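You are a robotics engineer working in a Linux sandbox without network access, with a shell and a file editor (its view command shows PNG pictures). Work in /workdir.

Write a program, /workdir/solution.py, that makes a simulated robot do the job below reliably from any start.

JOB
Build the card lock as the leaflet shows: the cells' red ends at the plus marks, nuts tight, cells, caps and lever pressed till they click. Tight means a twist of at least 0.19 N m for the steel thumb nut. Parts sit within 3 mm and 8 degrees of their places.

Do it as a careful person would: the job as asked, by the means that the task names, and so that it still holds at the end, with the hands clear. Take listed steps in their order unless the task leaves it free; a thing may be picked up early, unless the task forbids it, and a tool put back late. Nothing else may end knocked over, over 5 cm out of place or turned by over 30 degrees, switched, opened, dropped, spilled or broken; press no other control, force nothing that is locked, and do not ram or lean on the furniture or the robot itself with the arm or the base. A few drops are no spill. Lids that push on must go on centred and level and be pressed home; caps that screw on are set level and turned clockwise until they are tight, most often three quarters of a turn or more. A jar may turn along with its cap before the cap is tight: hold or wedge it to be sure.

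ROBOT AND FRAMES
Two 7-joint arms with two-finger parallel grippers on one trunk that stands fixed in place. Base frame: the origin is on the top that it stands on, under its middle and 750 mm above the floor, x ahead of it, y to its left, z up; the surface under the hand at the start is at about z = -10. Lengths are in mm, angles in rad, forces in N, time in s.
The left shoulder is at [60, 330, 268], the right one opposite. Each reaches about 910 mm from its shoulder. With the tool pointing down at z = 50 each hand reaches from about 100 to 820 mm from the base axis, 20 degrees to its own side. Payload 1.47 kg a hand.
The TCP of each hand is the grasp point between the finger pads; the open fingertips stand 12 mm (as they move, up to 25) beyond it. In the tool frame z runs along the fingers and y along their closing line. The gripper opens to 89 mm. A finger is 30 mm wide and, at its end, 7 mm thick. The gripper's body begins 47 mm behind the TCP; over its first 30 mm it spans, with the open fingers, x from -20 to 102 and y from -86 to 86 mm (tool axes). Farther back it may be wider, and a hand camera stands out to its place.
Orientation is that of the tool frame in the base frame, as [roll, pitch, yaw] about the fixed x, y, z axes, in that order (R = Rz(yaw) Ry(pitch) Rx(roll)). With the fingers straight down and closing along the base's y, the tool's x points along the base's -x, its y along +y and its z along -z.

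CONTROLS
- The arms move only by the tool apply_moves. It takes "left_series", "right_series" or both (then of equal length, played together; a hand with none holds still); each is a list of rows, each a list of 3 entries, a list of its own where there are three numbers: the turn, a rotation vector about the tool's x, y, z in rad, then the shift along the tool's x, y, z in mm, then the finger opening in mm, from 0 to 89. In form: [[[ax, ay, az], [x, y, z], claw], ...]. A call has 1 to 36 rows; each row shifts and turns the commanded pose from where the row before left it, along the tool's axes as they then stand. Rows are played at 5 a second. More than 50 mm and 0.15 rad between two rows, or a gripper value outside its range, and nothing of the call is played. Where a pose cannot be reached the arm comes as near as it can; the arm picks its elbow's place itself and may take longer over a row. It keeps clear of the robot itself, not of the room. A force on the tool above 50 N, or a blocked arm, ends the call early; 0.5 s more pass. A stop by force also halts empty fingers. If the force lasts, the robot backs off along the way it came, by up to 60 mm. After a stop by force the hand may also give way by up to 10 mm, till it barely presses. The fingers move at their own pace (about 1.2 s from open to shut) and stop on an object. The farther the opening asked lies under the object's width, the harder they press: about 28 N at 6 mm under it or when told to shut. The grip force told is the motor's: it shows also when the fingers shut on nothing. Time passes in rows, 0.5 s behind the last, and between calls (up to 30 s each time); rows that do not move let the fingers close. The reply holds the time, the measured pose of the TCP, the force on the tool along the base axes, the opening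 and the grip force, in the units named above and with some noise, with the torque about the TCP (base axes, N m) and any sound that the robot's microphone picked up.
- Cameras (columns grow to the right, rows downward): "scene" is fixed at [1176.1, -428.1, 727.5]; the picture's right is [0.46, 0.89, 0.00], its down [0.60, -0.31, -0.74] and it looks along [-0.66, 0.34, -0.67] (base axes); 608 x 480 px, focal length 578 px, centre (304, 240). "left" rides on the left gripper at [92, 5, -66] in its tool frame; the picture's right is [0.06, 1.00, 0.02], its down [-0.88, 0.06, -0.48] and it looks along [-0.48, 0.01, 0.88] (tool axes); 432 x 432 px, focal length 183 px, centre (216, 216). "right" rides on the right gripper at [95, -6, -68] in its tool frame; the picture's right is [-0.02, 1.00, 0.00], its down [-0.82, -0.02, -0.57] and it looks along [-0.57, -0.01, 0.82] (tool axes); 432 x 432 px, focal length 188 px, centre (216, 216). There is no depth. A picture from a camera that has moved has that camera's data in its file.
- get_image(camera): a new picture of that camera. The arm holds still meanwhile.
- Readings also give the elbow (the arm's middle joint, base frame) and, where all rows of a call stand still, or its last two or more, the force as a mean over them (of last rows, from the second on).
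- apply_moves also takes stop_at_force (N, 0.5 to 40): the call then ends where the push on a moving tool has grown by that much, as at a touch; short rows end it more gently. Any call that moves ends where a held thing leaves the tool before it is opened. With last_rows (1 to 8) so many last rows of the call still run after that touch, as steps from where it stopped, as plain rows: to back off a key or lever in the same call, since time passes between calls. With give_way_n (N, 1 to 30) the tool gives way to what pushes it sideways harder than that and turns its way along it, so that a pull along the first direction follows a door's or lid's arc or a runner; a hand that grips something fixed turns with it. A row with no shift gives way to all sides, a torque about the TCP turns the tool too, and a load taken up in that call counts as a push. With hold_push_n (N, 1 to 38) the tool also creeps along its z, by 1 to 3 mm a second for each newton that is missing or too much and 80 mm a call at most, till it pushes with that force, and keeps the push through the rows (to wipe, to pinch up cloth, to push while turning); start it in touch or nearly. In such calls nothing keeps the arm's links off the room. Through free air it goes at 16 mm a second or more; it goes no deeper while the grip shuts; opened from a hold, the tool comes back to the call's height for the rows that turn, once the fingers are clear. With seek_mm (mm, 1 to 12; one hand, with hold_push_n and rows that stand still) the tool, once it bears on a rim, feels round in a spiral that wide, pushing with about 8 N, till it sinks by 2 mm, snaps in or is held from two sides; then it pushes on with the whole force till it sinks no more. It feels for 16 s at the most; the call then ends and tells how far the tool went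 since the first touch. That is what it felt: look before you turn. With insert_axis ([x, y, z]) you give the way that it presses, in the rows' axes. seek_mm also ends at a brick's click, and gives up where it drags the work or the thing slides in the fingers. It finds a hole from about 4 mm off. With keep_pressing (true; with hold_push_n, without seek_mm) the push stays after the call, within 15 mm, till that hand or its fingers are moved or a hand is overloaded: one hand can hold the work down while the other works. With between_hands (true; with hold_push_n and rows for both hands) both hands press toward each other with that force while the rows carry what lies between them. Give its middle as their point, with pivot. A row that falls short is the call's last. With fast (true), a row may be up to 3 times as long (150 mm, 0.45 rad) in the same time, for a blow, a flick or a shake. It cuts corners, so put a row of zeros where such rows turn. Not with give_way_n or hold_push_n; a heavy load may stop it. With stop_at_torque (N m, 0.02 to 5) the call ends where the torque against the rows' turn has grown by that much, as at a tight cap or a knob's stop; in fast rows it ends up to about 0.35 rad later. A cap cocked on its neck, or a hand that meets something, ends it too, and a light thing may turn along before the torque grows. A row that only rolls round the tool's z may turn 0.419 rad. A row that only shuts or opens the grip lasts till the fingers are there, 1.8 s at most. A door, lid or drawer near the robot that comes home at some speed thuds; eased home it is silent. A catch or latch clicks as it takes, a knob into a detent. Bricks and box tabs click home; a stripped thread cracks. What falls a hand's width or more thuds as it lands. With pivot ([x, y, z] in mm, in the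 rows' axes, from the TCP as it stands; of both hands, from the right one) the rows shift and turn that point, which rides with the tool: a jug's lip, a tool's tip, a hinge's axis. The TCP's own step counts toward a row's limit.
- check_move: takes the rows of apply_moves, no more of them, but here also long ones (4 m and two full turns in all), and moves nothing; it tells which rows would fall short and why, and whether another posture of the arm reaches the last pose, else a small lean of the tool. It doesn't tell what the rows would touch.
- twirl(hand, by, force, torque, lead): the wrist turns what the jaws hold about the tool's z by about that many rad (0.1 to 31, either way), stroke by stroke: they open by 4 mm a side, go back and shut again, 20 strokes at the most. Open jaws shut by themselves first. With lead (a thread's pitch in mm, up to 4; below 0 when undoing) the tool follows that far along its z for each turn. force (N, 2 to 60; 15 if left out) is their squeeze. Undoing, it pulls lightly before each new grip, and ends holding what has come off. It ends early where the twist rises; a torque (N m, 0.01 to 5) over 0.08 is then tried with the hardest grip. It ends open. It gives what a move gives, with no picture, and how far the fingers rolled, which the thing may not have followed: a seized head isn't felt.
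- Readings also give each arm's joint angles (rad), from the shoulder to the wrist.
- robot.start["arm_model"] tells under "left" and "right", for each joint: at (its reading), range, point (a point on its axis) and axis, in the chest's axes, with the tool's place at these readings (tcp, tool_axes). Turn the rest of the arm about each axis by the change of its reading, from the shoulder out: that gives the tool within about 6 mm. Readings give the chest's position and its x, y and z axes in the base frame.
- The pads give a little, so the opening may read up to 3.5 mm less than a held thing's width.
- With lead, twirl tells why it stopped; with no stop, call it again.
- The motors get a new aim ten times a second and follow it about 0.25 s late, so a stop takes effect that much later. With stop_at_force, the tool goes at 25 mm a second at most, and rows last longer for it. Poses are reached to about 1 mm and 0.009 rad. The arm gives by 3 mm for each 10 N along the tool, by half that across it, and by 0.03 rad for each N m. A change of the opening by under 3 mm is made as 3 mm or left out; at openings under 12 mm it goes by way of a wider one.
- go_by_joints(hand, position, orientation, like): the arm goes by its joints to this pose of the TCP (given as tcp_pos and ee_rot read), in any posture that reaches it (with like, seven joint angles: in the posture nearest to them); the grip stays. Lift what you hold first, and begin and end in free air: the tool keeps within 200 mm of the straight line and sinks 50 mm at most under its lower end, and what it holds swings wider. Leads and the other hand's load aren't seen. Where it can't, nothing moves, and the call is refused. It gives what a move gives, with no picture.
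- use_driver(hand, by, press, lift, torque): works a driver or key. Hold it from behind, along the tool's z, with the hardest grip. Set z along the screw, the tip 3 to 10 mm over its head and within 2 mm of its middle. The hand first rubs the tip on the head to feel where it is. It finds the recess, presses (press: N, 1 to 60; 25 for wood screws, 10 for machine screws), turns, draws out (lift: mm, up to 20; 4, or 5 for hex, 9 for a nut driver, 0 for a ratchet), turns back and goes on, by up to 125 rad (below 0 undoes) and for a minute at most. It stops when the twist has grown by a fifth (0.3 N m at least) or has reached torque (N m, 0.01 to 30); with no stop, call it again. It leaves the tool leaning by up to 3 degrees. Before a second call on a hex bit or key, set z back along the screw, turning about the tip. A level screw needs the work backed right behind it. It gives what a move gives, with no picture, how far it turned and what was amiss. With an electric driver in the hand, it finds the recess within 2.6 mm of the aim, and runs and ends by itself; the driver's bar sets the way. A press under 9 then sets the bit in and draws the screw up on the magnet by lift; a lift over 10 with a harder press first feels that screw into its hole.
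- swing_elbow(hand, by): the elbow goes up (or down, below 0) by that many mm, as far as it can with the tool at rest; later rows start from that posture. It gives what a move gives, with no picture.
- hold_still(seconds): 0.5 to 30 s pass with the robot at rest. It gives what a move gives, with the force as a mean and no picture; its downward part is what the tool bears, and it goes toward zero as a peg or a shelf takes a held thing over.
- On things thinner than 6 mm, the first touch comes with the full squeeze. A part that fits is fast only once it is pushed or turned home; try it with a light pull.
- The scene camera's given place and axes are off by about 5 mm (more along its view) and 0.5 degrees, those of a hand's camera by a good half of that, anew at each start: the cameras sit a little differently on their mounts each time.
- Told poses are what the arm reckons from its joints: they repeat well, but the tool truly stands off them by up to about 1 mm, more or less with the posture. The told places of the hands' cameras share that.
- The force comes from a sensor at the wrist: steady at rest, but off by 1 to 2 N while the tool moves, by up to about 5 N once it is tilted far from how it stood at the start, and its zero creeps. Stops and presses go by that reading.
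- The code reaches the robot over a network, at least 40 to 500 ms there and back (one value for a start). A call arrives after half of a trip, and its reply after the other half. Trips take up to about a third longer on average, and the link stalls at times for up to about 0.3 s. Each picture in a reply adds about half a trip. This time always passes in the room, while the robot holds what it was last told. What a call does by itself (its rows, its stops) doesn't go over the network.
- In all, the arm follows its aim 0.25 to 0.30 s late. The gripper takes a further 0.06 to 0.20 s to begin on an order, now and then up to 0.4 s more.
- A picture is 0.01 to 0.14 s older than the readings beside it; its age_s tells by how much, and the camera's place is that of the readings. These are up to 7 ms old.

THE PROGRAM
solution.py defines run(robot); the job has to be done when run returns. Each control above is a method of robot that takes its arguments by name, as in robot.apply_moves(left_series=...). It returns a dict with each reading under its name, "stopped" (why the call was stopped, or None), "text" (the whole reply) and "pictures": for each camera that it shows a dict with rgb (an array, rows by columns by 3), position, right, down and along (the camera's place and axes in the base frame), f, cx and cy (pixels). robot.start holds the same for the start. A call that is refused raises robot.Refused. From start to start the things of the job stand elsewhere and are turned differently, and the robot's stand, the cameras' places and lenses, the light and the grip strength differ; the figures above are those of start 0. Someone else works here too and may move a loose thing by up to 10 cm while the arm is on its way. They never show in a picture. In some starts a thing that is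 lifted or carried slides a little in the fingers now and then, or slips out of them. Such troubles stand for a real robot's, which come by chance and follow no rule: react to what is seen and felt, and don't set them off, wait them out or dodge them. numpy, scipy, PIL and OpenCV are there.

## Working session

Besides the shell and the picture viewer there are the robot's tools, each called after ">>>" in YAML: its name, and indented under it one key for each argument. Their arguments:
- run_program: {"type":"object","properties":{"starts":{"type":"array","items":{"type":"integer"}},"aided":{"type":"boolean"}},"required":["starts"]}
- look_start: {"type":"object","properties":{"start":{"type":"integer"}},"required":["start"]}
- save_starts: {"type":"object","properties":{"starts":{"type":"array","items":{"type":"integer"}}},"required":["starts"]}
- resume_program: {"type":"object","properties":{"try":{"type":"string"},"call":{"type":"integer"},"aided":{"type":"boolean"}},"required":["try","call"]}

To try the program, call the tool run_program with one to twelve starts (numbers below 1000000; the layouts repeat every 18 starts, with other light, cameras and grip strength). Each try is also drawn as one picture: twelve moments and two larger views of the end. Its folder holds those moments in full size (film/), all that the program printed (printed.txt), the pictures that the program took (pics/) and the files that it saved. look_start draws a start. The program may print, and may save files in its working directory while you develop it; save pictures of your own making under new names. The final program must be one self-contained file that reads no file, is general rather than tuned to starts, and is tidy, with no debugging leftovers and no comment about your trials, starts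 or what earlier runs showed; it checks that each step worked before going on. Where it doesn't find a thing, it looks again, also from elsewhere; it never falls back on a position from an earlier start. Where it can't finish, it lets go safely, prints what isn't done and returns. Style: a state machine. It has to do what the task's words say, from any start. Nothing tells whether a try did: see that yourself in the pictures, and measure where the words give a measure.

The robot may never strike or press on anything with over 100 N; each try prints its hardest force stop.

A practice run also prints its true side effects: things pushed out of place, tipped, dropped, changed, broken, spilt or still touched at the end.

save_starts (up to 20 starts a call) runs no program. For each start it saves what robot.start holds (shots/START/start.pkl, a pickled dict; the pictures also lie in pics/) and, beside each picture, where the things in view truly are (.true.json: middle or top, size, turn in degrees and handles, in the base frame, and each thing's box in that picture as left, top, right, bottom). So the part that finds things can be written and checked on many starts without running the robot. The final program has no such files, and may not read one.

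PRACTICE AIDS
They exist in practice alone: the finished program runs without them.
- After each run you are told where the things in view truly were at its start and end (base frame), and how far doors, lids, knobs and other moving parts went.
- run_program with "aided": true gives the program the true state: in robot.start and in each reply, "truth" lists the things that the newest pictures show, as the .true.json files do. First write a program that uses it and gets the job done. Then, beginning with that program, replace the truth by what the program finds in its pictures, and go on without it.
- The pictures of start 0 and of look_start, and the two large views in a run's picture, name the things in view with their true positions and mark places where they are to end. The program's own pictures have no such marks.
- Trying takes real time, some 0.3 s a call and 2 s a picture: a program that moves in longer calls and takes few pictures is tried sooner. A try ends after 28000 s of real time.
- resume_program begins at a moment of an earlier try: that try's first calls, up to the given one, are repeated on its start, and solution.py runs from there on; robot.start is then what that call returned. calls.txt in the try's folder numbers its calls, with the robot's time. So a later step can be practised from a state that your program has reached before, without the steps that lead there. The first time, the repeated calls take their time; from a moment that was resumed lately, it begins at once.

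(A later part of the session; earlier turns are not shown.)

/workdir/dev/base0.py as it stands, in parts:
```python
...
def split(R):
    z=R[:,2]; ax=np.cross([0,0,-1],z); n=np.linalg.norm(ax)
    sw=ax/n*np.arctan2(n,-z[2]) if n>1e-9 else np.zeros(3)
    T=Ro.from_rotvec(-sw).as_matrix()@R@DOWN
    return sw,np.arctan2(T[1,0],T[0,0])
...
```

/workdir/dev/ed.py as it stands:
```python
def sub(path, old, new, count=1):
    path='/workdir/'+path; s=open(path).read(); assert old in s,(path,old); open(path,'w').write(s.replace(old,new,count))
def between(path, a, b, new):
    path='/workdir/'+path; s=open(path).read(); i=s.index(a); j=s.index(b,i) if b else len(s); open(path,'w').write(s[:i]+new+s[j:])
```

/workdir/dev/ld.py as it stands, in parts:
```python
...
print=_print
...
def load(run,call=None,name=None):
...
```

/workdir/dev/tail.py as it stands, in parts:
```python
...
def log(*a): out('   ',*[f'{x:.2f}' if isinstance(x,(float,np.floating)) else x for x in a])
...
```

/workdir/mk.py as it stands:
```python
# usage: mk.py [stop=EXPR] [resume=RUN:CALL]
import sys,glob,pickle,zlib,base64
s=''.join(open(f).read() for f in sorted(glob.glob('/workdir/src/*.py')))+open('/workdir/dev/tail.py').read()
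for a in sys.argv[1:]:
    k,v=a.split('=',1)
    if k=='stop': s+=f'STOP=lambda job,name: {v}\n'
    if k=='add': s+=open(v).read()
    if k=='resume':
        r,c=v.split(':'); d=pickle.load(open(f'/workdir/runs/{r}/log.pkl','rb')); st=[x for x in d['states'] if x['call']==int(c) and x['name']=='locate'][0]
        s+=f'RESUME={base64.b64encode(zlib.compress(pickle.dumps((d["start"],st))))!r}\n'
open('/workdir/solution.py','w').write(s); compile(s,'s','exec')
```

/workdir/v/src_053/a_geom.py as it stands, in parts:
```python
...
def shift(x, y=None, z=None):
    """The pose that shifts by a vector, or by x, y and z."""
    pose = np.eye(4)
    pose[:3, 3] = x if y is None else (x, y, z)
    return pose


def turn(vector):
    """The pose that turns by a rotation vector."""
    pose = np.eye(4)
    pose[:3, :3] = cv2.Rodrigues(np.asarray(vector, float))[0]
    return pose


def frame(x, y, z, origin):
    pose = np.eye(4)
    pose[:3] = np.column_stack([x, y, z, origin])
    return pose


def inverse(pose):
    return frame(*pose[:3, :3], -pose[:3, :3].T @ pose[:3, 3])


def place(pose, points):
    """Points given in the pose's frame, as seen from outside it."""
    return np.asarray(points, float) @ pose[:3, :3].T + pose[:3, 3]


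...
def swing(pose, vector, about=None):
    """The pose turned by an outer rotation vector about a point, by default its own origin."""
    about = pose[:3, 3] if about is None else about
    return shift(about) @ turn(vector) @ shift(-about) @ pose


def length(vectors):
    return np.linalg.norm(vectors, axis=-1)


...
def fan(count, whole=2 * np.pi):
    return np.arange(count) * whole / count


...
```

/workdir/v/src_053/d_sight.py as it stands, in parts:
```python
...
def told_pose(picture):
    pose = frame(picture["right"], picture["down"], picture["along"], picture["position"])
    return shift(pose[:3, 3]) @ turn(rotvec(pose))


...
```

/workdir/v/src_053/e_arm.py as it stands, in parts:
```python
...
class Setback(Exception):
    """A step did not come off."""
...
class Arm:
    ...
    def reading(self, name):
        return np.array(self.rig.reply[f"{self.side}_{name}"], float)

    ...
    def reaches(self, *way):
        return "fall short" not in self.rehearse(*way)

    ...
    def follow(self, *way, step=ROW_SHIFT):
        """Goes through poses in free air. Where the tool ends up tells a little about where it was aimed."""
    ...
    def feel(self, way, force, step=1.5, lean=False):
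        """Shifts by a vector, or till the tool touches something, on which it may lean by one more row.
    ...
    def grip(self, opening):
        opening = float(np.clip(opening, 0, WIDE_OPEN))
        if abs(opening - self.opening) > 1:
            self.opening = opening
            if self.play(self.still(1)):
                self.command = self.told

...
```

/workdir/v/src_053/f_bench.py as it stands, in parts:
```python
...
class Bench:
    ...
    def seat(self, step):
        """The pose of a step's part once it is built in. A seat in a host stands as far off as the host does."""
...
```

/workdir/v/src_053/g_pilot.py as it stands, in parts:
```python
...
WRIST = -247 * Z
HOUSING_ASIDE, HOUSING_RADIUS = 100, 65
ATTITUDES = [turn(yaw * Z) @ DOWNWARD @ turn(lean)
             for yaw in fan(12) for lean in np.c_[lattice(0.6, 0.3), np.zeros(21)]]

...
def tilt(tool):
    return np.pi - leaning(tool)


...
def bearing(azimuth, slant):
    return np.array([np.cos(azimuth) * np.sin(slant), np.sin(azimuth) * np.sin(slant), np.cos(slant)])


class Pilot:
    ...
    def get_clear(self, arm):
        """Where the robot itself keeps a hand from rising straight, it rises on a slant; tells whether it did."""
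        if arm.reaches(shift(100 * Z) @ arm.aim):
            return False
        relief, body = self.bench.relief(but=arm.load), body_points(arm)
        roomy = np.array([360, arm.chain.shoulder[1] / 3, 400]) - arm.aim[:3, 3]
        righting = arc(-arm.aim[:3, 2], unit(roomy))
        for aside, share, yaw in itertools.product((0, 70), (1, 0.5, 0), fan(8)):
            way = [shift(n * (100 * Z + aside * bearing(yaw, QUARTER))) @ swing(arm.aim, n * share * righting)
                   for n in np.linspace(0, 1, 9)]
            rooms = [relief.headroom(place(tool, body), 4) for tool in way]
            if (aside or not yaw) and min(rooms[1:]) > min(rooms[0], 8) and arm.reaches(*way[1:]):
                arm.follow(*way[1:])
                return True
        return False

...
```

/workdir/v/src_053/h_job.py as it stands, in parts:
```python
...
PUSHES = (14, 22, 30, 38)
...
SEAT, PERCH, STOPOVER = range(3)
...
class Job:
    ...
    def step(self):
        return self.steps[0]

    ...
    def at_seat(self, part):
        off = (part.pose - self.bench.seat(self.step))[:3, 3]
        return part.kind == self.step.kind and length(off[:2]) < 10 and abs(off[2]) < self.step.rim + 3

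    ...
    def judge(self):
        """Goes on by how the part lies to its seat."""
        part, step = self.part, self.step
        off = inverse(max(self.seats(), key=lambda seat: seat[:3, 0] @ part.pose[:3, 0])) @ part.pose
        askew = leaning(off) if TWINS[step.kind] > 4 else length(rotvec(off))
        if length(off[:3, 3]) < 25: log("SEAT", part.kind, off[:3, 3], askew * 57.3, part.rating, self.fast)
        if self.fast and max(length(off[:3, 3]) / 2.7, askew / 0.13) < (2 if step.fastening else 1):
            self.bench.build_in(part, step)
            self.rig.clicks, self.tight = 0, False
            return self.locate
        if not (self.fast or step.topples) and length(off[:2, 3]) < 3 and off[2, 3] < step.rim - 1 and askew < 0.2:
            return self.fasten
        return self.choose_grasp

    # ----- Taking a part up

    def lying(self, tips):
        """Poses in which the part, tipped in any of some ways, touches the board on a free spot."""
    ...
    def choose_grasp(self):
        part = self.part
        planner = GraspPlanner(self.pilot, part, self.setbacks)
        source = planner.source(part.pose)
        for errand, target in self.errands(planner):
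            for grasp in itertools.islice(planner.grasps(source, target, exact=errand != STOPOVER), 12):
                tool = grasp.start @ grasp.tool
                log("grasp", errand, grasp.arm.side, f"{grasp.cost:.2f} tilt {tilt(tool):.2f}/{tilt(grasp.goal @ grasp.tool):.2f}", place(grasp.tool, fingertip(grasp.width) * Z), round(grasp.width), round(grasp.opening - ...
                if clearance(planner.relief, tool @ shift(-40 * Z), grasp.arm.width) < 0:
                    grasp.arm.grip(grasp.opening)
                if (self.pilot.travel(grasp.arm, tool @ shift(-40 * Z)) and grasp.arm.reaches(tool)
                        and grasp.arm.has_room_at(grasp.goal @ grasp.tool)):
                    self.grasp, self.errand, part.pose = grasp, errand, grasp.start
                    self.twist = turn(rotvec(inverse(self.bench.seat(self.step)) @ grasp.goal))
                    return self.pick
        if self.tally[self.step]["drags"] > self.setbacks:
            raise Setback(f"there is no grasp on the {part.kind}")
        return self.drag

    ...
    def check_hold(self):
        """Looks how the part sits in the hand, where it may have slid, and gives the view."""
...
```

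View /workdir/v/a.png

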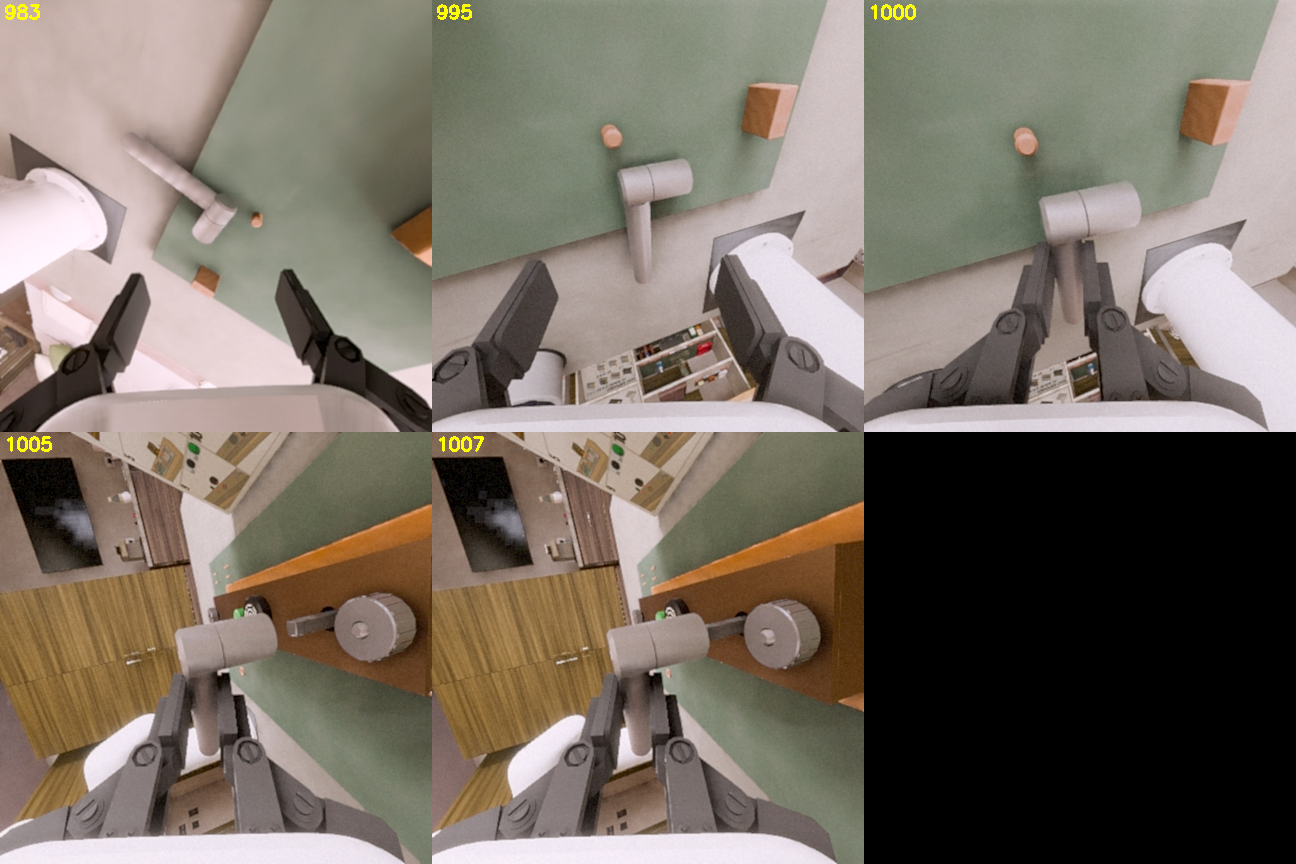

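```bash
cd /workdir && export OMP_NUM_THREADS=1 && head -22 runs/055_start217/printed.txt | cut -c1-200; cat dev/ld.py; cat dev/tail.py; ls runs/055_start217/pics
```

```text
time_s: 1874.8
left_tcp_pos: [360.1, -98.0, 127.1]
left_ee_rot: [-1.872, 0.047, -0.363]
left_ft_force: [-1.4, 0.1, -0.5]
left_ft_torque: [0.09, -0.1, -0.14]
left_grip_width: 25.6
left_grip_force: 0.0
left_joint angles: [-1.571, -1.344, 2.361, 0.763, -0.194, 2.07, 0.529]
left_elbow: [96.9, 36.0, 297.9]
right_tcp_pos: [250.0, -580.3, 328.0]
right_ee_rot: [3.138, 0.0, -0.902]
right_ft_force: [-1.2, -0.1, -0.6]
right_ft_torque: [0.0, -0.19, 0.01]
right_grip_width: 88.8
right_grip_force: 0.0
right_joint angles: [-0.92, -0.562, 0.002, 2.265, -0.003, 1.438, -0.017]
right_elbow: [-7.1, -240.9, 544.1]
left joints allow a turn about the tool's z of: [0.0, -0.175]
chest position: [-0.0, -0.1, 268.2]
chest axes: [[1.0, 0.0, 0.0], [0.0, 1.0, 0.0], [0.0, 0.0, 1.0]]
[0, 0, 5] left hand would fall short: row 1 (row 1: the arm would meet the other arm; short by 4.0 mm and 0.0 rad; another posture of the arm reaches the last pose)
[0, 0, 20] left hand would fall short: row 1 (row 1: the arm would meet the other arm; short by 20.0 mm and 0.0 rad; another posture of the arm reaches the last pose)
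exec(open('/workdir/solution.py').read())
import sys
print=_print
out=_print
class R: pass
def load(run,call=None,name=None):
    d=pickle.load(open(f'/workdir/runs/{run}/log.pkl','rb'))
    st=[s for s in d['states'] if (call is None or s['call']==call) and (name is None or s['name']==name)][-1]
    r=R(); r.start=d['start']
    for c in r.start['pictures'].values(): c['rgb']=np.full((432,432,3),128,np.uint8)
    job=Job(r); job.set_up(st['pose'],st['scale']); job.part=thaw(job.bench,st)
    for a,x in zip(job.rig.arms,st['arms']): a.camera.fix,a.camera.offsets,a.camera.casts,a.parked,a.command,a.opening=x
    def view(i):
        p=d['views'][i]; a=min(job.rig.arms,key=lambda a:np.abs(a.camera.mount-p['mount']).sum())
        v=View(dict(p,rgb=cv2.imdecode(p['png'],1)),a.camera,p['opening'],p['joints']); v.truth=p['truth']; v.i=i; return v
    return job,view,st,d
_l=open('/workdir/dev/lib.py').read(); exec(_l[_l.index('def draw'):_l.index('def truths')])
def crop(v,P,n=90,size=300):
    c=v.project(P); return (255*np.clip(cv2.resize(cv2.getRectSubPix(v.rgb,(n,n),tuple(map(float,c))),(size,size),interpolation=cv2.INTER_CUBIC)[...,::-1]/255.,0,1)**.6).astype(np.uint8)


# ---- dev tail
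import pickle,time,traceback,base64,zlib
np.set_printoptions(precision=2,suppress=True,linewidth=200)
NAMES={'lock cell':'cell','reader circuit':'circuit','clutch motor':'motor','spring cassette':'cassette','square spindle':'spindle','bronze lock cover':'cover','steel thumb nut':'nut','round reader cap':'cap','green signal lens':'lens','door lever':'lever','lock chassis':'chassis'}
G=dict(built=[],calls=0,truth=[],views=[],states=[],t0=time.process_time(),pic=0,w0=time.time())
Rating.__repr__=lambda r:f'<m{r.merit:.2f} e{r.edges:.2f} p{r.paints:.2f} s{r.share:.2f}>'
LOG=[]
def out(*a): LOG.append(' '.join(str(x) for x in a))
_print=print
def print(*a,**k): out(*a); _print(f"[{G['calls']}]",str(' '.join(str(x) for x in a))[:150],flush=True)
def log(*a): out('   ',*[f'{x:.2f}' if isinstance(x,(float,np.floating)) else x for x in a])
def missed(arm,miss):
    G.setdefault('miss',[]).append(np.r_[miss[:3,3],rotvec(miss)])
    if length(miss[:3,3])>2 or length(rotvec(miss))>.025: log('MISS',G['calls'],miss[:3,3],rotvec(miss)*57.3)
def drift(arm):
    q=arm.chain.solve(arm.pose,0); r=arm.reading('joint angles'); G.setdefault('drift',[]).append((G['calls'],r,q))
def held(job,view,kept,slid,m):
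    a,p=job.arm,job.part; o=[]
    for T in (kept,slid):
        h=inverse(view.tool)@T; o+=[(place(h,p.shape.middle)-place(a.hold,p.shape.middle)).round(1),(rotvec(h@inverse(a.hold))*57.3).round(1)]
    T=[t for t in G['truth'] if NAMES.get(t['name'])==p.kind]
    if T: o+=['err',((p.middle-min((t['centre'] for t in T),key=lambda c:length(c-p.middle)))@view.tool[:3,:3]).round(1)]
    log('hold' if p.pose is kept else 'SLID',f'v{view.n}',np.array(m),*o)
def PRESS(): return {}
def heard(job):
    return ' ; '.join(l for l in job.rig.reply['text'].split('\n') if l and not l.startswith(('left_','right_','chest','time_s','left joints','right joints','truth'))).replace(': the force on the tool changed by as much as was asked; the commanded pose now lies on the row\'s line, as far along as the tool got','')[:400]
def note(job,tag,p):
    T=[t for t in G['truth'] if NAMES.get(t['name'])==p.kind]; o=''
    if T:
        t=min(T,key=lambda t:length(t['centre']-p.middle)); o=f"err {(p.middle-t['centre']).round(1)} tilt {t['tilt']} yaw {t['yaw']}"
    log(tag,p.kind,p.middle.round(1),'z',p.pose[:3,2],p.rating,o)
def freeze(job,name):
    b=job.bench; g=job.grasp
    return dict(name=name,call=G['calls'],nview=len(G['views']),left=len(job.steps),pose=b.pose,scale=b.scale,lock=b.lock.pose,built=[(LEAFLET.index(s),p) for s,p in b.built.items()],
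        parts=[(p.kind,p.pose,p.rating and (p.rating.edges,p.rating.paints,p.rating.share),0,p is job.part) for p in b.parts],
        arms=[(a.camera.fix,a.camera.offsets,a.camera.casts[:20],a.parked,a.command,a.opening) for a in job.rig.arms])
def enter(job,state):
    out(f"[{G['calls']} t{job.rig.reply['time_s']:.0f} cpu{time.process_time()-G['t0']:.0f} v{len(G['views'])}]",state.__name__,job.steps[0].kind if job.steps else '')
    G['state']=state.__name__
    if job.bench: G['states'].append(freeze(job,state.__name__))
    if STOP and STOP(job,state.__name__): raise KeyboardInterrupt
class Proxy:
    def __init__(s,r): s.r=r; s.start=r.start; s.Refused=r.Refused
    def __getattr__(s,n):
        def f(**k):
            G['calls']+=1
            if time.time()-G['w0']>WALL or G['calls']>4000: print('WATCHDOG'); raise KeyboardInterrupt
            try: r=getattr(s.r,n)(**k)
            except s.Refused as e: log('refused',n,str(e)[:80]); raise
            if n=='check_move' and 'fall short' in r['text']: log('SHORT',G['calls'],r['text'][r['text'].find('(row'):][:150])
            if r.get('truth'): G['truth']=r['truth']
            for a in (G['job'].rig.arms if 'job' in G and r.get('truth') and 'left_tcp_pos' in r else ()):
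                if a.load:
                    P=shift(r[a.side+'_tcp_pos'])@turn(Rotation.from_euler('xyz',r[a.side+'_ee_rot']).as_rotvec())
                    T=[place(inverse(P),t['centre']) for t in r['truth'] if NAMES.get(t['name'])==a.load.kind]
                    if T:
                        c=min(T,key=length); l=G.get('inhand')
                        if l and l[0] is a.load and length(c-l[1])>1.8: log('TRUE-SLIDE',G['calls'],n,l[1].round(1),'->',c.round(1),r[a.side+'_grip_width'])
                        G['inhand']=(a.load,c)
            for t in (r.get('truth') or []) if 'job' in G else ():
                k=NAMES.get(t['name'],t['name']); x=np.r_[t['centre'],t['tilt']]; l=G.setdefault('seen',{}).get(k); j=G['job']
                if k in('cell','nut'): continue
                if j.part and j.part.kind==k and j.part in j.bench.parts and G.get('state') not in('locate','choose_grasp','survey'): G['seen'].pop(k,None); continue
                if l is None or np.abs(l-x).max()>2.5:
                    if l is not None: log('TRUE-MOVE',G['calls'],n,k,l,'->',x)
                    G['seen'][k]=x
            for l in r['text'].split('\n'):
                if 'leant' in l or 'hardest' in l and l!=G.get('hard'): print('LEANT',n,l)
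                if 'hardest' in l: G['hard']=l
            if 'heard' in r['text']: log('SOUND',G['calls'],n,r.get('heard'))
            return r
        return f
_init=View.__init__
def _vi(s,picture,camera,opening,joints):
    _init(s,picture,camera,opening,joints); s.n=len(G['views'])
    G['views'].append(dict({k:v for k,v in picture.items() if k!='rgb'},png=cv2.imencode('.jpg',np.asarray(picture['rgb'],np.uint8),[1,98,cv2.IMWRITE_JPEG_SAMPLING_FACTOR,cv2.IMWRITE_JPEG_SAMPLING_FACTOR_444])[1],mount=camera.mount,opening=opening,joints=joints,call=G['calls'],truth=G['truth']))
View.__init__=_vi
WALL=10000; STOP=None
def thaw(b,st):
    b.lock.pose=st['lock']; cur=None
    b.built={LEAFLET[n]:T for n,T in st['built']}; b.reshape()
    for k,T,r,_,c in st['parts']:
        b.parts.append(Part(k,b.shapes[k],T,r and Rating(*r)))
        if c: cur=b.parts[-1]
    return cur
RESUME=None
def run(robot):
    p=Proxy(robot); state=None
    if RESUME:
        start,st=pickle.loads(zlib.decompress(base64.b64decode(RESUME)))
        for c in start['pictures'].values(): c['rgb']=np.full((432,432,3),128,np.uint8)
        p.start=start; job=Job(p); job.rig.reply=robot.start; job.set_up(st['pose'],st['scale']); job.calibrated=True; G['calls']=st['call']
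        job.part=thaw(job.bench,st)
        for a,x in zip(job.rig.arms,st['arms']): a.camera.fix,a.camera.offsets,a.camera.casts,a.parked,a.command,a.opening=x
        for a in job.rig.arms if st.get('adopted') else (): a.command,a.opening,a.parked=a.told,min(89,max(0,a.width)),abs(a.told[1,3])>550
        state=getattr(job,st['name'])
    else: job=Job(p)
    G['job']=job
    try: job.run(state)
    except KeyboardInterrupt: pass
    except Exception: out(traceback.format_exc()); _print(traceback.format_exc()[-500:])
    start={k:v for k,v in p.start.items() if k not in('pictures','text','truth')}
    start['pictures']={c:{k:v for k,v in d.items() if k!='rgb'} for c,d in p.start['pictures'].items()}
    if job.bench: G['states'].append(freeze(job,'end'))
    pickle.dump(dict(start=start,views=G['views'],states=G['states'],miss=G.get('miss'),drift=G.get('drift')),open('log.pkl','wb'))
    import resource; print('END left',len(job.steps),'t',job.rig.reply['time_s'],'MB',resource.getrusage(0).ru_maxrss//1024)
    open('log.txt','w').write('\n'.join(LOG)+'\n')
1090_scene.json
1090_scene.png
```

```bash
cd /workdir && export OMP_NUM_THREADS=1 && python mk.py && cat > /tmp/w.py <<'EOF'
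exec(open('/workdir/dev/ld.py').read())
import glob,json
for D in sorted(glob.glob('/workdir/runs/0[3-5]*')):
    F=glob.glob(D+'/pics/*.json')
    if len(F)<130 or not glob.glob(D+'/pics/000_left.json'): continue
    best=[]
    for f in F:
        if 'scene' in f: continue
        side='left' if 'left' in f else 'right'
        M=frame(*np.array({'left':[[0.06,1,0.02],[-.88,.06,-.48],[-.48,.01,.88],[92,5,-66]],'right':[[-.02,1,0],[-.82,-.02,-.57],[-.57,-.01,.82],[95,-6,-68]]}[side]))
        T=told_pose(json.load(open(f)))@inverse(M); w=place(T,WRIST); s=1 if side=='left' else -1
        best.append((round(length(w[:2]-(60,-330*s))),side[0],round(length(w-(60,330*s,268))),round(tilt(T),1),f.split('/')[-1].split('_')[0]))
    print(D.split('/')[-1],*sorted(best)[0])
EOF
python /tmp/w.py; cat dev/mc.py
```

```text
031_start28 175 r 595 0.2 891
031_start29 197 r 469 0.6 917
031_start30 190 r 521 0.5 185
031_start31 214 r 553 0.4 196
031_start32 200 r 622 0.1 559
031_start33 178 r 707 0.1 986
031_start34 191 r 669 0.5 188
031_start35 237 r 684 0.1 862
032_start36 266 r 426 0.3 043
032_start37 204 l 613 0.4 1188
032_start38 190 r 573 0.1 892
032_start39 197 r 626 0.4 893
032_start40 188 r 680 0.3 885
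032_start41 214 r 605 0.4 945
032_start42 200 r 687 0.1 499
032_start43 210 r 638 0.2 999
034_start44 226 r 718 0.1 936
034_start45 209 l 540 0.4 1033
034_start46 206 r 582 0.3 954
034_start47 179 r 549 0.2 1000
034_start48 184 r 509 0.1 943
034_start49 207 r 532 0.5 210
034_start50 219 r 623 0.1 522
034_start51 169 r 669 0.1 855
037_start100 179 r 580 0.1 903
037_start101 186 r 541 0.2 929
037_start102 204 r 513 0.1 967
037_start103 197 l 655 0.4 1096
037_start104 213 l 606 0.4 1088
037_start105 166 r 688 0.1 1341
037_start106 190 l 564 0.6 608
037_start107 216 r 543 0.5 198
038_start108 236 r 473 0.3 252
038_start109 195 r 627 0.3 883
038_start110 204 r 597 0.2 907
038_start111 196 r 646 0.4 890
038_start112 198 r 500 0.3 968
038_start113 198 r 603 0.3 964
038_start114 198 l 599 0.3 605
038_start115 247 r 485 0.2 586
039_start116 215 r 699 0.1 930
039_start117 185 r 574 0.4 246
039_start18013 196 r 541 0.5 205
039_start360000 225 r 491 0.3 256
039_start540006 183 r 657 0.2 536
039_start720017 182 r 534 0.4 569
039_start900007 236 r 508 0.5 207
039_start999993 187 r 653 0.3 911
044_start360000 226 r 490 0.3 248
044_start63 197 r 578 0.6 600
044_start67 210 r 717 0.2 906
044_start69 155 r 673 0.1 1149
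044_start72 289 l 539 0.0 510
044_start81 190 r 537 0.5 842
044_start85 214 l 478 0.1 652
044_start90 264 r 448 0.1 197
046_start126 267 r 429 0.3 047
046_start130 202 r 713 0.3 945
046_start135 195 r 655 0.5 198
046_start139 193 l 632 0.4 1234
046_start69 161 r 674 0.1 1104
046_start72 288 l 538 0.0 513
046_start81 189 r 538 0.5 611
046_start90 221 r 497 0.3 269
048_start198 257 r 438 0.4 044
048_start199 192 r 613 0.3 894
048_start200 208 r 573 0.1 863
048_start201 184 r 674 0.1 932
048_start202 206 r 684 0.5 250
048_start203 217 r 638 0.4 955
048_start204 212 l 704 0.0 396
048_start205 216 l 700 0.4 1081
053_start202 191 r 707 0.3 1030
053_start206 221 r 716 0.1 904
053_start207 187 l 536 0.2 1019
053_start208 194 r 528 0.1 895
053_start209 196 l 637 0.5 1042
053_start210 212 r 470 0.2 941
053_start211 225 l 460 0.2 567
053_start212 184 r 601 0.1 492
054_start213 158 r 679 0.1 876
054_start214 220 l 553 0.4 965
054_start215 225 l 592 0.3 514
054_start216 250 r 465 0.1 323
054_start217 178 r 596 0.3 916
054_start218 212 r 529 0.1 811
054_start219 196 r 485 0.5 920
054_start221 203 r 654 0.4 199
# dropped parts: is there any grasp?
exec(open('/workdir/dev/ld.py').read())
import time,glob,os
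def log(*a): pass
RUNS=['046_start126','046_start130','046_start135','046_start139','046_start69','044_start63','044_start67']
def cases(kind,n,seed=0):
    dice=np.random.default_rng(seed)
    for run in RUNS:
        d=pickle.load(open(f'/workdir/runs/{run}/log.pkl','rb'))
        S=[s for s in d['states'] if s['name']=='choose_grasp' and LEAFLET[14-s['left']].kind==kind]
        firsts=list({s['left']:s for s in S[::-1]}.values())
        s=firsts[dice.integers(len(firsts))]
        job,view,st,d=load(run,s['call'],'choose_grasp'); b,part=job.bench,job.part
        origin=part.middle; relief=b.relief(but=part); shape=part.shape; hull=shape.hull
        offs=lattice(70,1.0); offs=offs[np.argsort(length(offs))]
        for i in range(n):
            t=0 if dice.random()<.5 else dice.random()
            spot=origin+t*(job.seat_middle-origin)+dice.normal(size=3)*25
            tip=RESTS[kind][dice.integers(len(RESTS[kind]))][0]
            if kind=='spindle': tip=RESTS[kind][1][0]
            pose=shift(spot)@turn(dice.random()*WHOLE*Z)@turn(tip)@shift(-shape.middle)
            P=place(pose,thinned(hull,500)); P[:,2]-=P[:,2].min()
            for o in offs:
                Q=P+(*o,0); g=b.ground.under(Q)
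                if np.ptp(g)<1 and (Q[:,2]+g[0]-relief.under(Q)).min()>-.3: break
            else: continue
            part.pose=shift(*o,g[0]-place(pose,hull)[:,2].min())@pose
            yield run,i,job
def graspable(job):
    part=job.part; planner=GraspPlanner(job.pilot,part,0); source=planner.source(part.pose)
    ps=sorted((p for p in pinches(part.kind,part.shape) if source.least_tilt(p)<1.15),key=source.least_tilt)
    return any(source.options(p) for p in ps)
if __name__=='__main__' and len(sys.argv)>2:
    for kind in sys.argv[2:]:
        bad=[];n=0;t=time.time()
        for run,i,job in cases(kind,int(sys.argv[1])):
            n+=1
            if not graspable(job):
                m=place(inverse(job.bench.pose),job.part.middle); way=job.bench.way_out(job.part,DRAG); tool=next(GraspPlanner(job.pilot,job.part,0).touches(way),None)
                off='NONE' if tool is None else f'a{length(place(inverse(tool),job.part.middle)[:2]):.0f}'; job.part.pose=shift(way)@job.part.pose
                bad.append(f'({m[0]:.0f},{m[1]:.0f}) {(way@job.bench.pose[:3,:2]).round()} {off} {"ok" if graspable(job) else "STILL"}')
        print(kind,len(bad),'of',n,f'{time.time()-t:.0f}s',bad,flush=True)
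```

```bash
cd /workdir && export OMP_NUM_THREADS=1 && cat > /tmp/e.py <<'EOF'
exec(open('/workdir/dev/ed.py').read())
sub('src/g_pilot.py','''        for aside, share, yaw in itertools.product((0, 70), (1, 0.5, 0), fan(8)):
            way = [shift(n * (100 * Z + aside * bearing(yaw, QUARTER))) @ swing(arm.aim, n * share * righting)
''','''        for (up, aside), share, yaw in itertools.product(SLANTS, (1, 0.5, 0), fan(8)):
            way = [shift(n * (up * Z + aside * bearing(yaw, QUARTER))) @ swing(arm.aim, n * share * righting)
''')
sub('src/g_pilot.py','''HOUSING_ASIDE, HOUSING_RADIUS = 100, 65
''','''HOUSING_ASIDE, HOUSING_RADIUS = 100, 65
SLANTS = ((100, 0), (100, 70), (70, 70), (40, 60), (15, 30))
''')
sub('src/g_pilot.py','''            if (aside or not yaw) and min''','''            log("slant", up, aside, share, yaw, np.array(rooms).round())
            if (aside or not yaw) and min''')
EOF
python /tmp/e.py && python mk.py && ls shots | tr '\n' ' '
```

```text
0 1 10 11 117 12 13 14 15 16 17 18 19 199 2 20 202 21 22 23 24 25 26 27 28 29 3 30 31 32 33 34 35 36 4 5 54 6 7 8 9 
```

>>> save_starts:
  starts: [217]

```text
shots/217: start.pkl, pics/000_scene.true.json, pics/000_right.true.json, pics/000_left.true.json
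```

```bash
cd /workdir && export OMP_NUM_THREADS=1 && python dev/adopt.py 054_start217 972 046_start130 1 405,40,49,-90 lever 194,-189,20 && cat > /tmp/p.py <<'EOF'
exec(open('/workdir/dev/ld.py').read())
job,view,st,d=load('054_start217')
st0=dict(st,call=971)
T=job.bench.seat(job.step)@turn(np.radians(-27)*Z)@shift(4*Z)
st1=dict(st,call=1011,parts=[('lever',T,st['parts'][0][2],0,True)])
print(place(T,job.bench.shapes['lever'].middle))
d['states']=[st0,st1]; pickle.dump(d,open('/workdir/runs/054_start217/log.pkl','wb'))
EOF
python /tmp/p.py && python mk.py resume=054_start217:1011
```

```text
[[  -0.08    1.      0.03  240.16]
 [  -0.02   -0.04    1.   -214.22]
 [   1.      0.08    0.03   22.73]
 [   0.      0.      0.      1.  ]] [ 193.86 -189.85   19.47] <m0.56 e0.55 p0.92 s1.02>
[363.76 -31.63  97.11]
```

>>> resume_program:
  try: "054_start217"
  call: 1011
  aided: true

```text
start 217: the program ran to its end; ended at 2853 s after 677 calls; force stops 0; side effects: none; picture: runs/057_start217/film.png
truly, at the start (base frame, mm): spring cassette middle [330.0, -177.0, 19.0], turned -117.0 degrees; square spindle middle [487.0, -261.0, 37.0], turned -93.0 degrees; clutch motor middle [516.0, -65.0, 22.0], turned 135.0 degrees; reader circuit middle [434.0, -283.0, 19.0], turned 44.0 degrees; bronze lock cover middle [221.0, 34.0, 26.0], turned 103.0 degrees; lock cell middle [456.0, 340.0, 18.0], turned 106.0 degrees; lock cell middle [478.0, 246.0, 18.0], turned -94.0 degrees; lock cell middle [416.0, 338.0, 18.0], turned 90.0 degrees; lock cell middle [417.0, 254.0, 18.0], turned 90.0 degrees; steel thumb nut middle [342.0, 381.0, 18.0], turned -88.0 degrees; steel thumb nut middle [367.0, 227.0, 18.0], turned -68.0 degrees; round reader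 cap middle [179.0, 308.0, 9.0], turned 121.0 degrees; green signal lens middle [256.0, 356.0, 18.0], turned 152.0 degrees; door lever middle [194.0, -189.0, 20.0], turned 177.0 degrees; lock chassis middle [405.0, 40.0, 49.0], turned -90.0 degrees; card lock board middle [361.0, 39.0, 18.0], turned -90.0 degrees
truly, at the end (base frame, mm): bronze lock cover middle [363.0, 139.0, 56.0], turned -83.0 degrees; steel thumb nut middle [380.0, 9.0, 78.0], turned 93.0 degrees; steel thumb nut middle [346.0, 267.0, 78.0], turned 179.0 degrees; round reader cap middle [366.0, 119.0, 75.0], turned -159.0 degrees; green signal lens middle [361.0, 158.0, 75.0], turned -63.0 degrees; door lever middle [329.0, 37.0, 93.0], turned -87.0 degrees
[1154] Setback: the lock is not where it was.
[1688] Not done: lever.
[1688] END left 1 t 2853.1 MB 354
```

```bash
cd /workdir && grep -c slant runs/057_start217/log.txt; grep -n slant runs/057_start217/log.txt | tail -2; grep -v -E "slant|SHORT" runs/057_start217/log.txt | tr -s ' ' | cut -c1-210 | head -110
```

```text
66
113:    slant 70 70 0 0.00 [32. 39. 37. 40. 48. 55. 64. 74. 91.]
115:    slant 70 70 0 0.79 [32. 40. 37. 46. 54. 50. 57. 66. 75.]
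[1011 t1875 cpu0 v2] locate lever
 close 62 lever [363.9 -37. 90.5] z [-0.07 0.06 1. ] <m0.56 e0.57 p0.77 s0.93> err [ 0.9 -1. 0.5] tilt 6 yaw -117.0
[1071 t1896 cpu4 v5] judge lever
 SEAT lever [6.46 1.64 1.79] 27.27 <m0.56 e0.57 p0.77 s0.93> False
[1071 t1896 cpu4 v5] choose_grasp lever
 grasp 0 left 0.44 tilt 0.10/0.00 [ 0. 0. 30.35] 24 18 8
[1075 t1900 cpu4 v5] pick lever
 pregrasp [ 0.13 0.25 -0.02] <m0.57 e0.57 p0.87 s0.95>
 left -0.48 width 0.02 28.1 [-1.1 -0.5 -0.1]
[1080 t1907 cpu4 v6] straighten lever
 hold v6 [0.38 0.44] [-0.2 0.2 0. ] [-0.4 -0.1 0.1] [-0.4 0.4 1.5] [-0.7 0.8 -0.2] err [ 1.1 0.5 -0.8]
 track 0 [-0.17 0.24] 0.05 0.36
 MISS 1083 [-1.47 1.43 0.23] [-0.56 0.25 0.41]
 land [0. 0. 0.] -> [-0.33 -2.37 2.76] [-0.55 -0.14 -0.24] [-2. -4.4 1.1]
[1084 t1912 cpu5 v7] push_home lever
 push 14 [ 1.84 -2.35 -1.7 ] [-0.05 -0.24 -0.04] [-4.5 0.1 15.7] 
 push 22 [ 1.84 -2.35 -1.7 ] [-0.16 -0.3 -0.04] [-5.2 1.3 20.5] 
 TRUE-SLIDE 1087 apply_moves [-48.3 -0.3 30.7] -> [-49.1 -0.5 27.2] 23.90
 push 30 [ 2.54 -2.56 -5. ] [-0.04 -0.53 0.08] [-7.1 5.1 29. ] 
 push 38 [ 2.64 -2.76 -5.1 ] [ 0.07 -0.53 -0.04] [-9.6 8.9 37.1] 
 TRUE-SLIDE 1089 apply_moves [-49.2 0.4 27.1] -> [-51.2 -1.5 30.9] 31.90
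[1090 t1926 cpu5 v7] fasten lever
[1090 t1926 cpu5 v7] press lever
 touch [ 0.66 -0.42 3.23] [-1.3 0.1 1.6]
 SOUND 1096 apply_moves snap
 push 14 [ 4.4 -1.87 -2.39] [-0.18 -0.54 0.6 ] [ 2.1 0.4 13.7] heard: snap
[1097 t1939 cpu5 v7] inspect lever
 track 0 [ 0.34 -0.17] 0.20 0.34
 track 3 [0.81 1.91] -0.53 0.30
 track 8 [0.81 1.92] -0.55 0.30
 track 8 [0.8 1.87] -0.50 0.30
 seat0 lever [359. -53.6 93.3] z [0. 0. 1.] <m-0.02 e0.05 p0.46 s0.80> err [-3. -8.6 0.3] tilt 0 yaw -107.0
 seat1 lever [362.5 -45.3 93.3] z [ 0.01 -0. 1. ] <m0.50 e0.55 p0.75 s0.79> err [ 0.5 -0.3 0.3] tilt 0 yaw -107.0
 SEAT lever [ 6.33 0.93 -0.18] 18.01 <m0.50 e0.55 p0.75 s0.79> True
[1105 t1948 cpu8 v9] choose_grasp lever
 grasp 0 left 0.25 tilt 0.01/0.00 [ 0. 0. 30.35] 24 18 8
[1109 t1953 cpu8 v9] pick lever
 pregrasp [ 0.06 -0.15 -0.07] <m0.57 e0.58 p0.89 s0.94>
 left -0.16 width 0.02 27.6 [-1.6 -0.4 -0.4]
[1114 t1960 cpu8 v10] straighten lever
 TRUE-SLIDE 1115 apply_moves [-51.2 -1.5 30.9] -> [-44.7 -11.8 32.5] 25.60
 TRUE-MOVE 1115 apply_moves cover [407. 41. 56. 0.] -> [405. 45. 56. 0.]
 TRUE-MOVE 1115 apply_moves cap [407. 21. 75. 0.] -> [406. 25. 75. 0.]
 TRUE-MOVE 1115 apply_moves lens [406. 61. 75. 0.] -> [405. 65. 75. 0.]
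 TRUE-MOVE 1115 apply_moves chassis [406. 40. 49. 0.] -> [405. 44. 49. 0.]
 MISS 1115 [0.04 1. 4.66] [-0.06 0.03 1.44]
 hold v10 [0.16 0.28] [-0.1 0.3 -0.1] [-0.2 0.5 0.4] [-0.3 0.4 4.1] [0.1 0.5 0.6] err [-2.6 12.2 -0.3]
 track 0 [ 0.35 -0.19] 0.33 0.20
 track 3 [-5.19 -0.8 ] 0.89 0.27
 track 8 [-5.14 -0.72] 0.84 0.26
 track 8 [-5.01 -0.71] 0.82 0.26
 TRUE-MOVE 1117 apply_moves cover [405. 45. 56. 0.] -> [402. 53. 56. 0.]
 TRUE-MOVE 1117 apply_moves cap [406. 25. 75. 0.] -> [403. 33. 75. 0.]
 TRUE-MOVE 1117 apply_moves lens [405. 65. 75. 0.] -> [401. 73. 75. 0.]
 TRUE-MOVE 1117 apply_moves chassis [405. 44. 49. 0.] -> [401. 53. 50. 0.]
 MISS 1117 [-0.05 -2.12 2.9 ] [ 0.13 -0.23 -0.26]
 land [0. 0. 0.] -> [-0.47 1.7 0.92] [0.18 0.35 0.14] [-3. 3.1 2.6]
[1118 t1967 cpu9 v11] push_home lever
 push 14 [ 0.08 -0.47 1.5 ] [-0.05 0.19 -0.03] [-7.4 8.2 14.2] 
 TRUE-SLIDE 1120 apply_moves [-44.5 -11.7 33.3] -> [-48.6 -12.9 26. ] 24.40
 push 22 [ 3.98 -0.79 -5.3 ] [-0.5 -0.34 0.55] [-3.7 8.1 18.9] 
 TRUE-SLIDE 1121 apply_moves [-48.6 -12.9 26. ] -> [-51.7 -14.4 16.1] 23.50
 push 30 [ 7.18 -1.3 -14.9 ] [-0.88 -0.65 1.29] [-3.3 11.2 31.7] 
 push 38 [ 7.18 -1.4 -15.1 ] [-0.71 -0.64 1.23] [-6.7 15.4 38.6] 
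[1124 t1981 cpu9 v11] fasten lever
[1124 t1981 cpu9 v11] press lever
 touch [-0.1 0.19 0.71] [-1.8 0.3 0.5]
 push 14 [-0.02 -0.05 -0.09] [ 0.12 -0.01 -0.04] [-6.8 5.5 13.5] 
 push 22 [ 0.08 -0.15 -0.19] [ 0.12 -0.01 -0.04] [-10.2 9.7 22.8] 
 push 30 [ 0.18 -0.35 -0.19] [ 0.12 -0.01 -0.04] [-13.2 12.6 30. ] 
 push 38 [ 0.17 -0.75 -0.09] [ 0.24 -0.01 0.07] [-15.9 15.7 37.7] 
[1134 t2001 cpu9 v11] inspect lever
 track 0 [ 0.04 -0.23] 0.14 0.15
 track 3 [-7.51 0.03] 1.02 0.28
 track 8 [-6.38 -1.08] 1.75 0.31
 track 8 [-6.39 -1.12] 1.78 0.31
 seat0 lever [361. -42.5 94.5] z [ 0.01 -0. 1. ] <m-0.02 e0.03 p0.50 s0.79> err [-1. -7.5 1.5] tilt 0 yaw -104.0
 seat1 lever [363.4 -35.8 93.2] z [ 0.01 -0. 1. ] <m0.47 e0.53 p0.78 s0.77> err [ 1.4 -0.8 0.2] tilt 0 yaw -104.0
 SEAT lever [ 5.92 0.1 -0.26] 17.33 <m0.47 e0.53 p0.78 s0.77> False
[1142 t2010 cpu12 v13] choose_grasp lever
 grasp 0 left 0.25 tilt 0.01/0.00 [-0. -0. 30.35] 24 18 8
[1147 t2021 cpu12 v13] pick lever
 pregrasp [ 0.06 -0.45 0. ] <m0.51 e0.52 p0.82 s0.93>
 left -0.18 width 0.02 28.2 [-1.8 -1.3 -0.1]
[1152 t2028 cpu12 v14] straighten lever
 TRUE-SLIDE 1153 apply_moves [-52. -14. 16.8] -> [45.1 9.2 32. ] 23.90
 TRUE-MOVE 1153 apply_moves cover [402. 53. 56. 0.] -> [396. 59. 56. 0.]
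 TRUE-MOVE 1153 apply_moves cap [403. 33. 75. 0.] -> [399. 39. 75. 0.]
 TRUE-MOVE 1153 apply_moves lens [401. 73. 75. 0.] -> [393. 78. 75. 0.]
 TRUE-MOVE 1153 apply_moves chassis [401. 53. 50. 0.] -> [395. 58. 49. 0.]
 MISS 1153 [-0.32 1.43 5.07] [0.12 0.28 0.92]
 hold v14 [0.18 0.22] [ 0.2 -0.1 0.2] [-0.1 -0.1 0.1] [ 0. -0.1 -5.8] [0.3 7.4 0.2] err [ 2.3 -10. 0. ]
 track 0 [0.06 0.02] -0.15 0.12
 track 3 [-8.53 -3.65] 1.73 0.18
 track 8 [-7.79 -5.07] 3.90 0.22
 track 8 [-7.83 -5.23] 3.95 0.23
Setback: the lock is not where it was.
[1154 t2030 cpu13 v15] recover lever
[1154 t2030 cpu13 v15] put_aside lever
 TRUE-SLIDE 1156 apply_moves [45.1 9.2 32. ] -> [46.2 8. 32.9] 23.90
 TRUE-MOVE 1156 apply_moves cover [396. 59. 56. 0.] -> [394. 49. 56. 0.]
 TRUE-MOVE 1156 apply_moves cap [399. 39. 75. 0.] -> [397. 29. 75. 0.]
 TRUE-MOVE 1156 apply_moves lens [393. 78. 75. 0.] -> [391. 68. 75. 0.]
 TRUE-MOVE 1156 apply_moves chassis [395. 58. 49. 0.] -> [393. 48. 49. 0.]
 SOUND 1156 apply_moves pop
 MISS 1156 [ 0.94 -0.8 -4.06] [-0.05 -0.11 -1.03]
 hold v15 [0.15 0.14] [ 0.1 -0.1 0.1] [-0. 0.6 0.1] [-0.1 0.1 -2.1] [ 0. -3.6 0.1] err [ 1.4 -8.4 -1.7]
 TRUE-SLIDE 1162 apply_moves [46. 7.7 33.2] -> [47.8 8. 38.8] 31.90
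[1163 t2045 cpu13 v16] survey lever
 course blocked [13 14 15 16 17] 18
```

```bash
cd /workdir && grep -E "^\[|SEAT|SOUND|Setback" runs/057_start217/log.txt | tr -s ' ' | sed -E 's/ t[0-9]+ cpu[0-9]+ v[0-9]+//; s/ lever//' | cut -c1-80 | sed -n 28,90p | tr '\n' ';'; python - <<'EOF'
import pickle
for r in ('046_start130','054_start217'):
    s=pickle.load(open(f'/workdir/runs/{r}/log.pkl','rb'))['states'][-1]; print('\n',r,s['scale'],[(n,T[:3,3].round(1)) for n,T in s['built'] if n==7])
EOF
```

```text
[1163] survey;[1264] take_stock;[1264] search_further;[1264] locate;[1264] locate;[1276] judge; SEAT [6.11 0.82 3.01] 36.20 <m0.56 e0.57 p0.84 s0.95> False;[1276] choose_grasp;[1286] pick;[1291] straighten;[1295] push_home;[1301] fasten;[1301] press; SOUND 1308 apply_moves snap;[1309] inspect; SEAT [6.25 0.19 0.57] 4.56 <m0.47 e0.51 p0.73 s0.84> True;[1317] choose_grasp;[1321] pick;[1326] straighten;[1330] push_home;[1336] fasten;[1336] press;[1346] inspect; SEAT [6.24 0.3 0.43] 4.74 <m0.47 e0.50 p0.74 s0.83> False;[1354] choose_grasp;[1358] pick;[1363] straighten;[1367] push_home;[1373] fasten;[1373] press;[1383] inspect; SEAT [ 6.07 0.54 -0.07] 4.70 <m0.45 e0.48 p0.74 s0.84> False;[1391] choose_grasp;[1395] pick;[1400] straighten;[1404] push_home;[1410] fasten;[1410] press;[1420] inspect; SEAT [5.81 0.87 0.12] 4.79 <m0.46 e0.49 p0.74 s0.83> False;[1429] choose_grasp;[1433] pick;[1438] straighten;[1442] push_home;[1448] fasten;[1448] press;[1458] inspect; SEAT [6.37 0.35 0.37] 4.39 <m0.45 e0.48 p0.74 s0.83> False;[1467] choose_grasp;[1471] pick;[1476] straighten;[1480] push_home;[1486] fasten;[1486] press;[1496] inspect; SEAT [5.94 0.54 0.23] 4.87 <m0.45 e0.49 p0.75 s0.83> False;[1504] choose_grasp;[1514] pick;[1519] straighten;[1523] push_home;[1529] fasten;[1529] press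;[1539] inspect;
 046_start130 0.9286071112176312 [(7, array([92.6,  0.2, 31.7]))]

 054_start217 0.9949106757430877 [(7, array([92.6,  0.2, 31.7]))]
```

```bash
cd /workdir && grep -n -A22 -E "def (seat|build_in|drop_strays|caught|track)\(" src/f_bench.py | cut -d- -f2- | cut -c1-170 | head -120
```

```text
322:    def caught(self, step, views, but=None):
        """A step's part as the views show it best in or on its seat, where it may be askew."""
        shape, seat, screens = self.shapes[step.kind], self.seat(step), self.screens(but)
        dice, tries, tip = np.random.default_rng(0), [], min(0.17, 10 / shape.radius)
        for yaw in fine_fan(shape, WHOLE / TWINS[step.kind]):
            pose, tips = seat @ turn(yaw * Z), dice.normal(size=(500, 3)) * (tip, tip, 0.02)
            shifts = np.c_[dice.normal(size=(500, 2)), step.rim * dice.random(500) ** 2]
            tries.append((pose, np.c_[shifts + np.cross(tips, pose[:3, :3] @ shape.middle + 10 * Z), tips]))
        found = [Part(step.kind, shape, *refine(shape, pose, views, slack(2, 3 / shape.radius), screens))
                 for pose in (seat, *ranked(shape, tries, views, screens)[:5])]
        return max(found, key=lambda part: (part.pose[2, 3] > seat[2, 3] - 2.5,
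                                            part.rating.fit * min(1, 2 * part.rating.share)))

335:    def track(self, views, guess=None):
        """Follows the lock, which lies loose on the board; tells whether the views agree with where it then is."""
        lock, screens = self.lock, self.screens(but=self.lock)
        pose = lock.pose if guess is None else guess
        if rate(lock.shape, pose, views, screens).share < 0.08:
            return guess is None
        tries = []
        for spread in (0, 3, 8, 8):
            doubt = slack((spread + 1, spread + 1, 0.01), (1e-5, 1e-5, 0.005 * (spread + 1)))
            pose = anneal(lock.shape, pose, views, doubt, screens) if spread else pose
            pose = fit(lock.shape, pose, views, doubt, screens=screens)
            tries.append((rate(lock.shape, pose, views, screens).edges - 0.1 / len(views) * bool(spread), pose))
            log("track", spread, (inverse(lock.pose) @ pose)[:2, 3], rotvec(inverse(lock.pose) @ pose)[2] * 57.3, tries[-1][0])
            if tries[-1][0] > CERTAIN:
                break
        edges, pose = max(tries, key=lambda each: each[0])
        if edges > LIKELY:
            lock.pose = pose
        return edges > LIKELY

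    def refind(self, views):
        """Looks for the lock farther off; tells whether the views show it."""
        lock = self.lock
-
374:    def seat(self, step):
        """The pose of a step's part once it is built in. A seat in a host stands as far off as the host does."""
        spot = np.multiply(step.seat, self.scale)
        for host, pose in self.built.items():
            if host.kind == step.host:
                unturned = swing(pose, -rotvec(pose)[2] * pose[:3, 2])
                spot[:2] = place(unturned, spot - np.multiply(host.seat, self.scale) + 15 * Z)[:2]
        return self.lock.pose @ shift(spot) @ turn(HALF * (step in self.turned_beds) * Z)

383:    def build_in(self, part, step):
        """From now on the part counts as a piece of the lock."""
        self.built[step] = inverse(self.lock.pose) @ part.pose
        self.parts.remove(part)
        self.reshape()

389:    def drop_strays(self, views):
        """Parts that the views do not show in their seats count as loose again."""
        pieces = {step: (self.shapes[step.kind], self.lock.pose @ pose) for step, pose in self.built.items()}
        for step, piece in pieces.items():
            others = [other for other in pieces.values() if other is not piece]
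            rating = rate(*piece, views, [(self.shapes["chassis"], self.lock.pose), *others])
            if not step.fastening and rating.share > 0.3: log("piece", step.kind, rating)
            if not step.fastening and rating.share > 0.4 and rating.edges < FAINT:
                self.parts.append(Part(step.kind, *piece, rating))
                del self.built[step]
                self.reshape()

    def reshape(self):
        solids = SOLIDS["chassis"]
        for step, pose in self.built.items():
            shape, nominal = self.shapes[step.kind], shift((1 / self.scale - 1) * pose[:3, 3]) @ pose
            solids = [solid for solid in solids if shape.gap(place(inverse(pose), solid.edges * self.scale)).max() > 1]
            solids += [solid.moved(nominal) for solid in SOLIDS[step.kind]]
        self.lock.shape = Shape(solids, self.scale)

    def free_spots(self, part):
        """Points on the board, each with the room that is free about it."""
        room = room_in(np.abs(self.relief(but=part).heights - self.pose[2, 3]) < 1)
```

```bash
cd /workdir && export OMP_NUM_THREADS=1 && grep -n "SLANTS" src/g_pilot.py && cat > /tmp/e.py <<'EOF'
exec(open('/workdir/dev/ed.py').read())
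sub('src/g_pilot.py','''            log("slant", up, aside, share, yaw, np.array(rooms).round())
''','')
sub('src/h_job.py','''        arm.grip(grasp.opening)
        left = arm.feel((part.pose @ grasp.tool''','''        arm.grip(grasp.opening)
        tare = arm.reading("ft_force")[2]
        left = arm.feel((part.pose @ grasp.tool''')
sub('src/h_job.py','''        self.rig.clicks, self.tight = 0, False
        if self.step.topples and self.errand == SEAT and self.at_seat(part) and arm.reaches(self.goal @ grasp.tool):
            return self.straighten
        if arm.feel(20 * Z, 12, step=5) > 5:
            arm.load = None
            raise Setback(f"the {part.kind} does not come up")
        self.check_hold()
        return self.set_down if self.errand == STOPOVER else self.carry
''','''        perched = self.step.topples and self.at_seat(part) and not self.fast
        if perched and self.errand == SEAT and arm.reaches(self.goal @ grasp.tool):
            return self.straighten
        self.lift(tare)
        self.check_hold()
        return self.set_down if self.errand == STOPOVER else self.carry

    def lift(self, tare):
        """Lifts the load. One that has clicked in askew is pulled off, but set back if the lock hangs on it."""
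        arm, start, pulls = self.arm, self.arm.aim, self.rig.clicks > 0 and self.at_seat(self.part)
        left = arm.feel(20 * Z, PUSHES[-1] if pulls else 12, step=5)
        log("lift", pulls, left, tare - arm.reading("ft_force")[2])
        if left > 5 or pulls and tare - arm.reading("ft_force")[2] > 4:
            arm.follow(start, step=4)
            arm.load = None
            raise Setback(f"the {self.part.kind} does not come up")
        self.rig.clicks, self.tight = 0, False
''')
EOF
python /tmp/e.py && python mk.py resume=054_start217:1011 'stop=G["calls"]>1200'
```

```text
8:SLANTS = ((100, 0), (100, 70), (70, 70), (40, 60), (15, 30))
143:        for (up, aside), share, yaw in itertools.product(SLANTS, (1, 0.5, 0), fan(8)):
```

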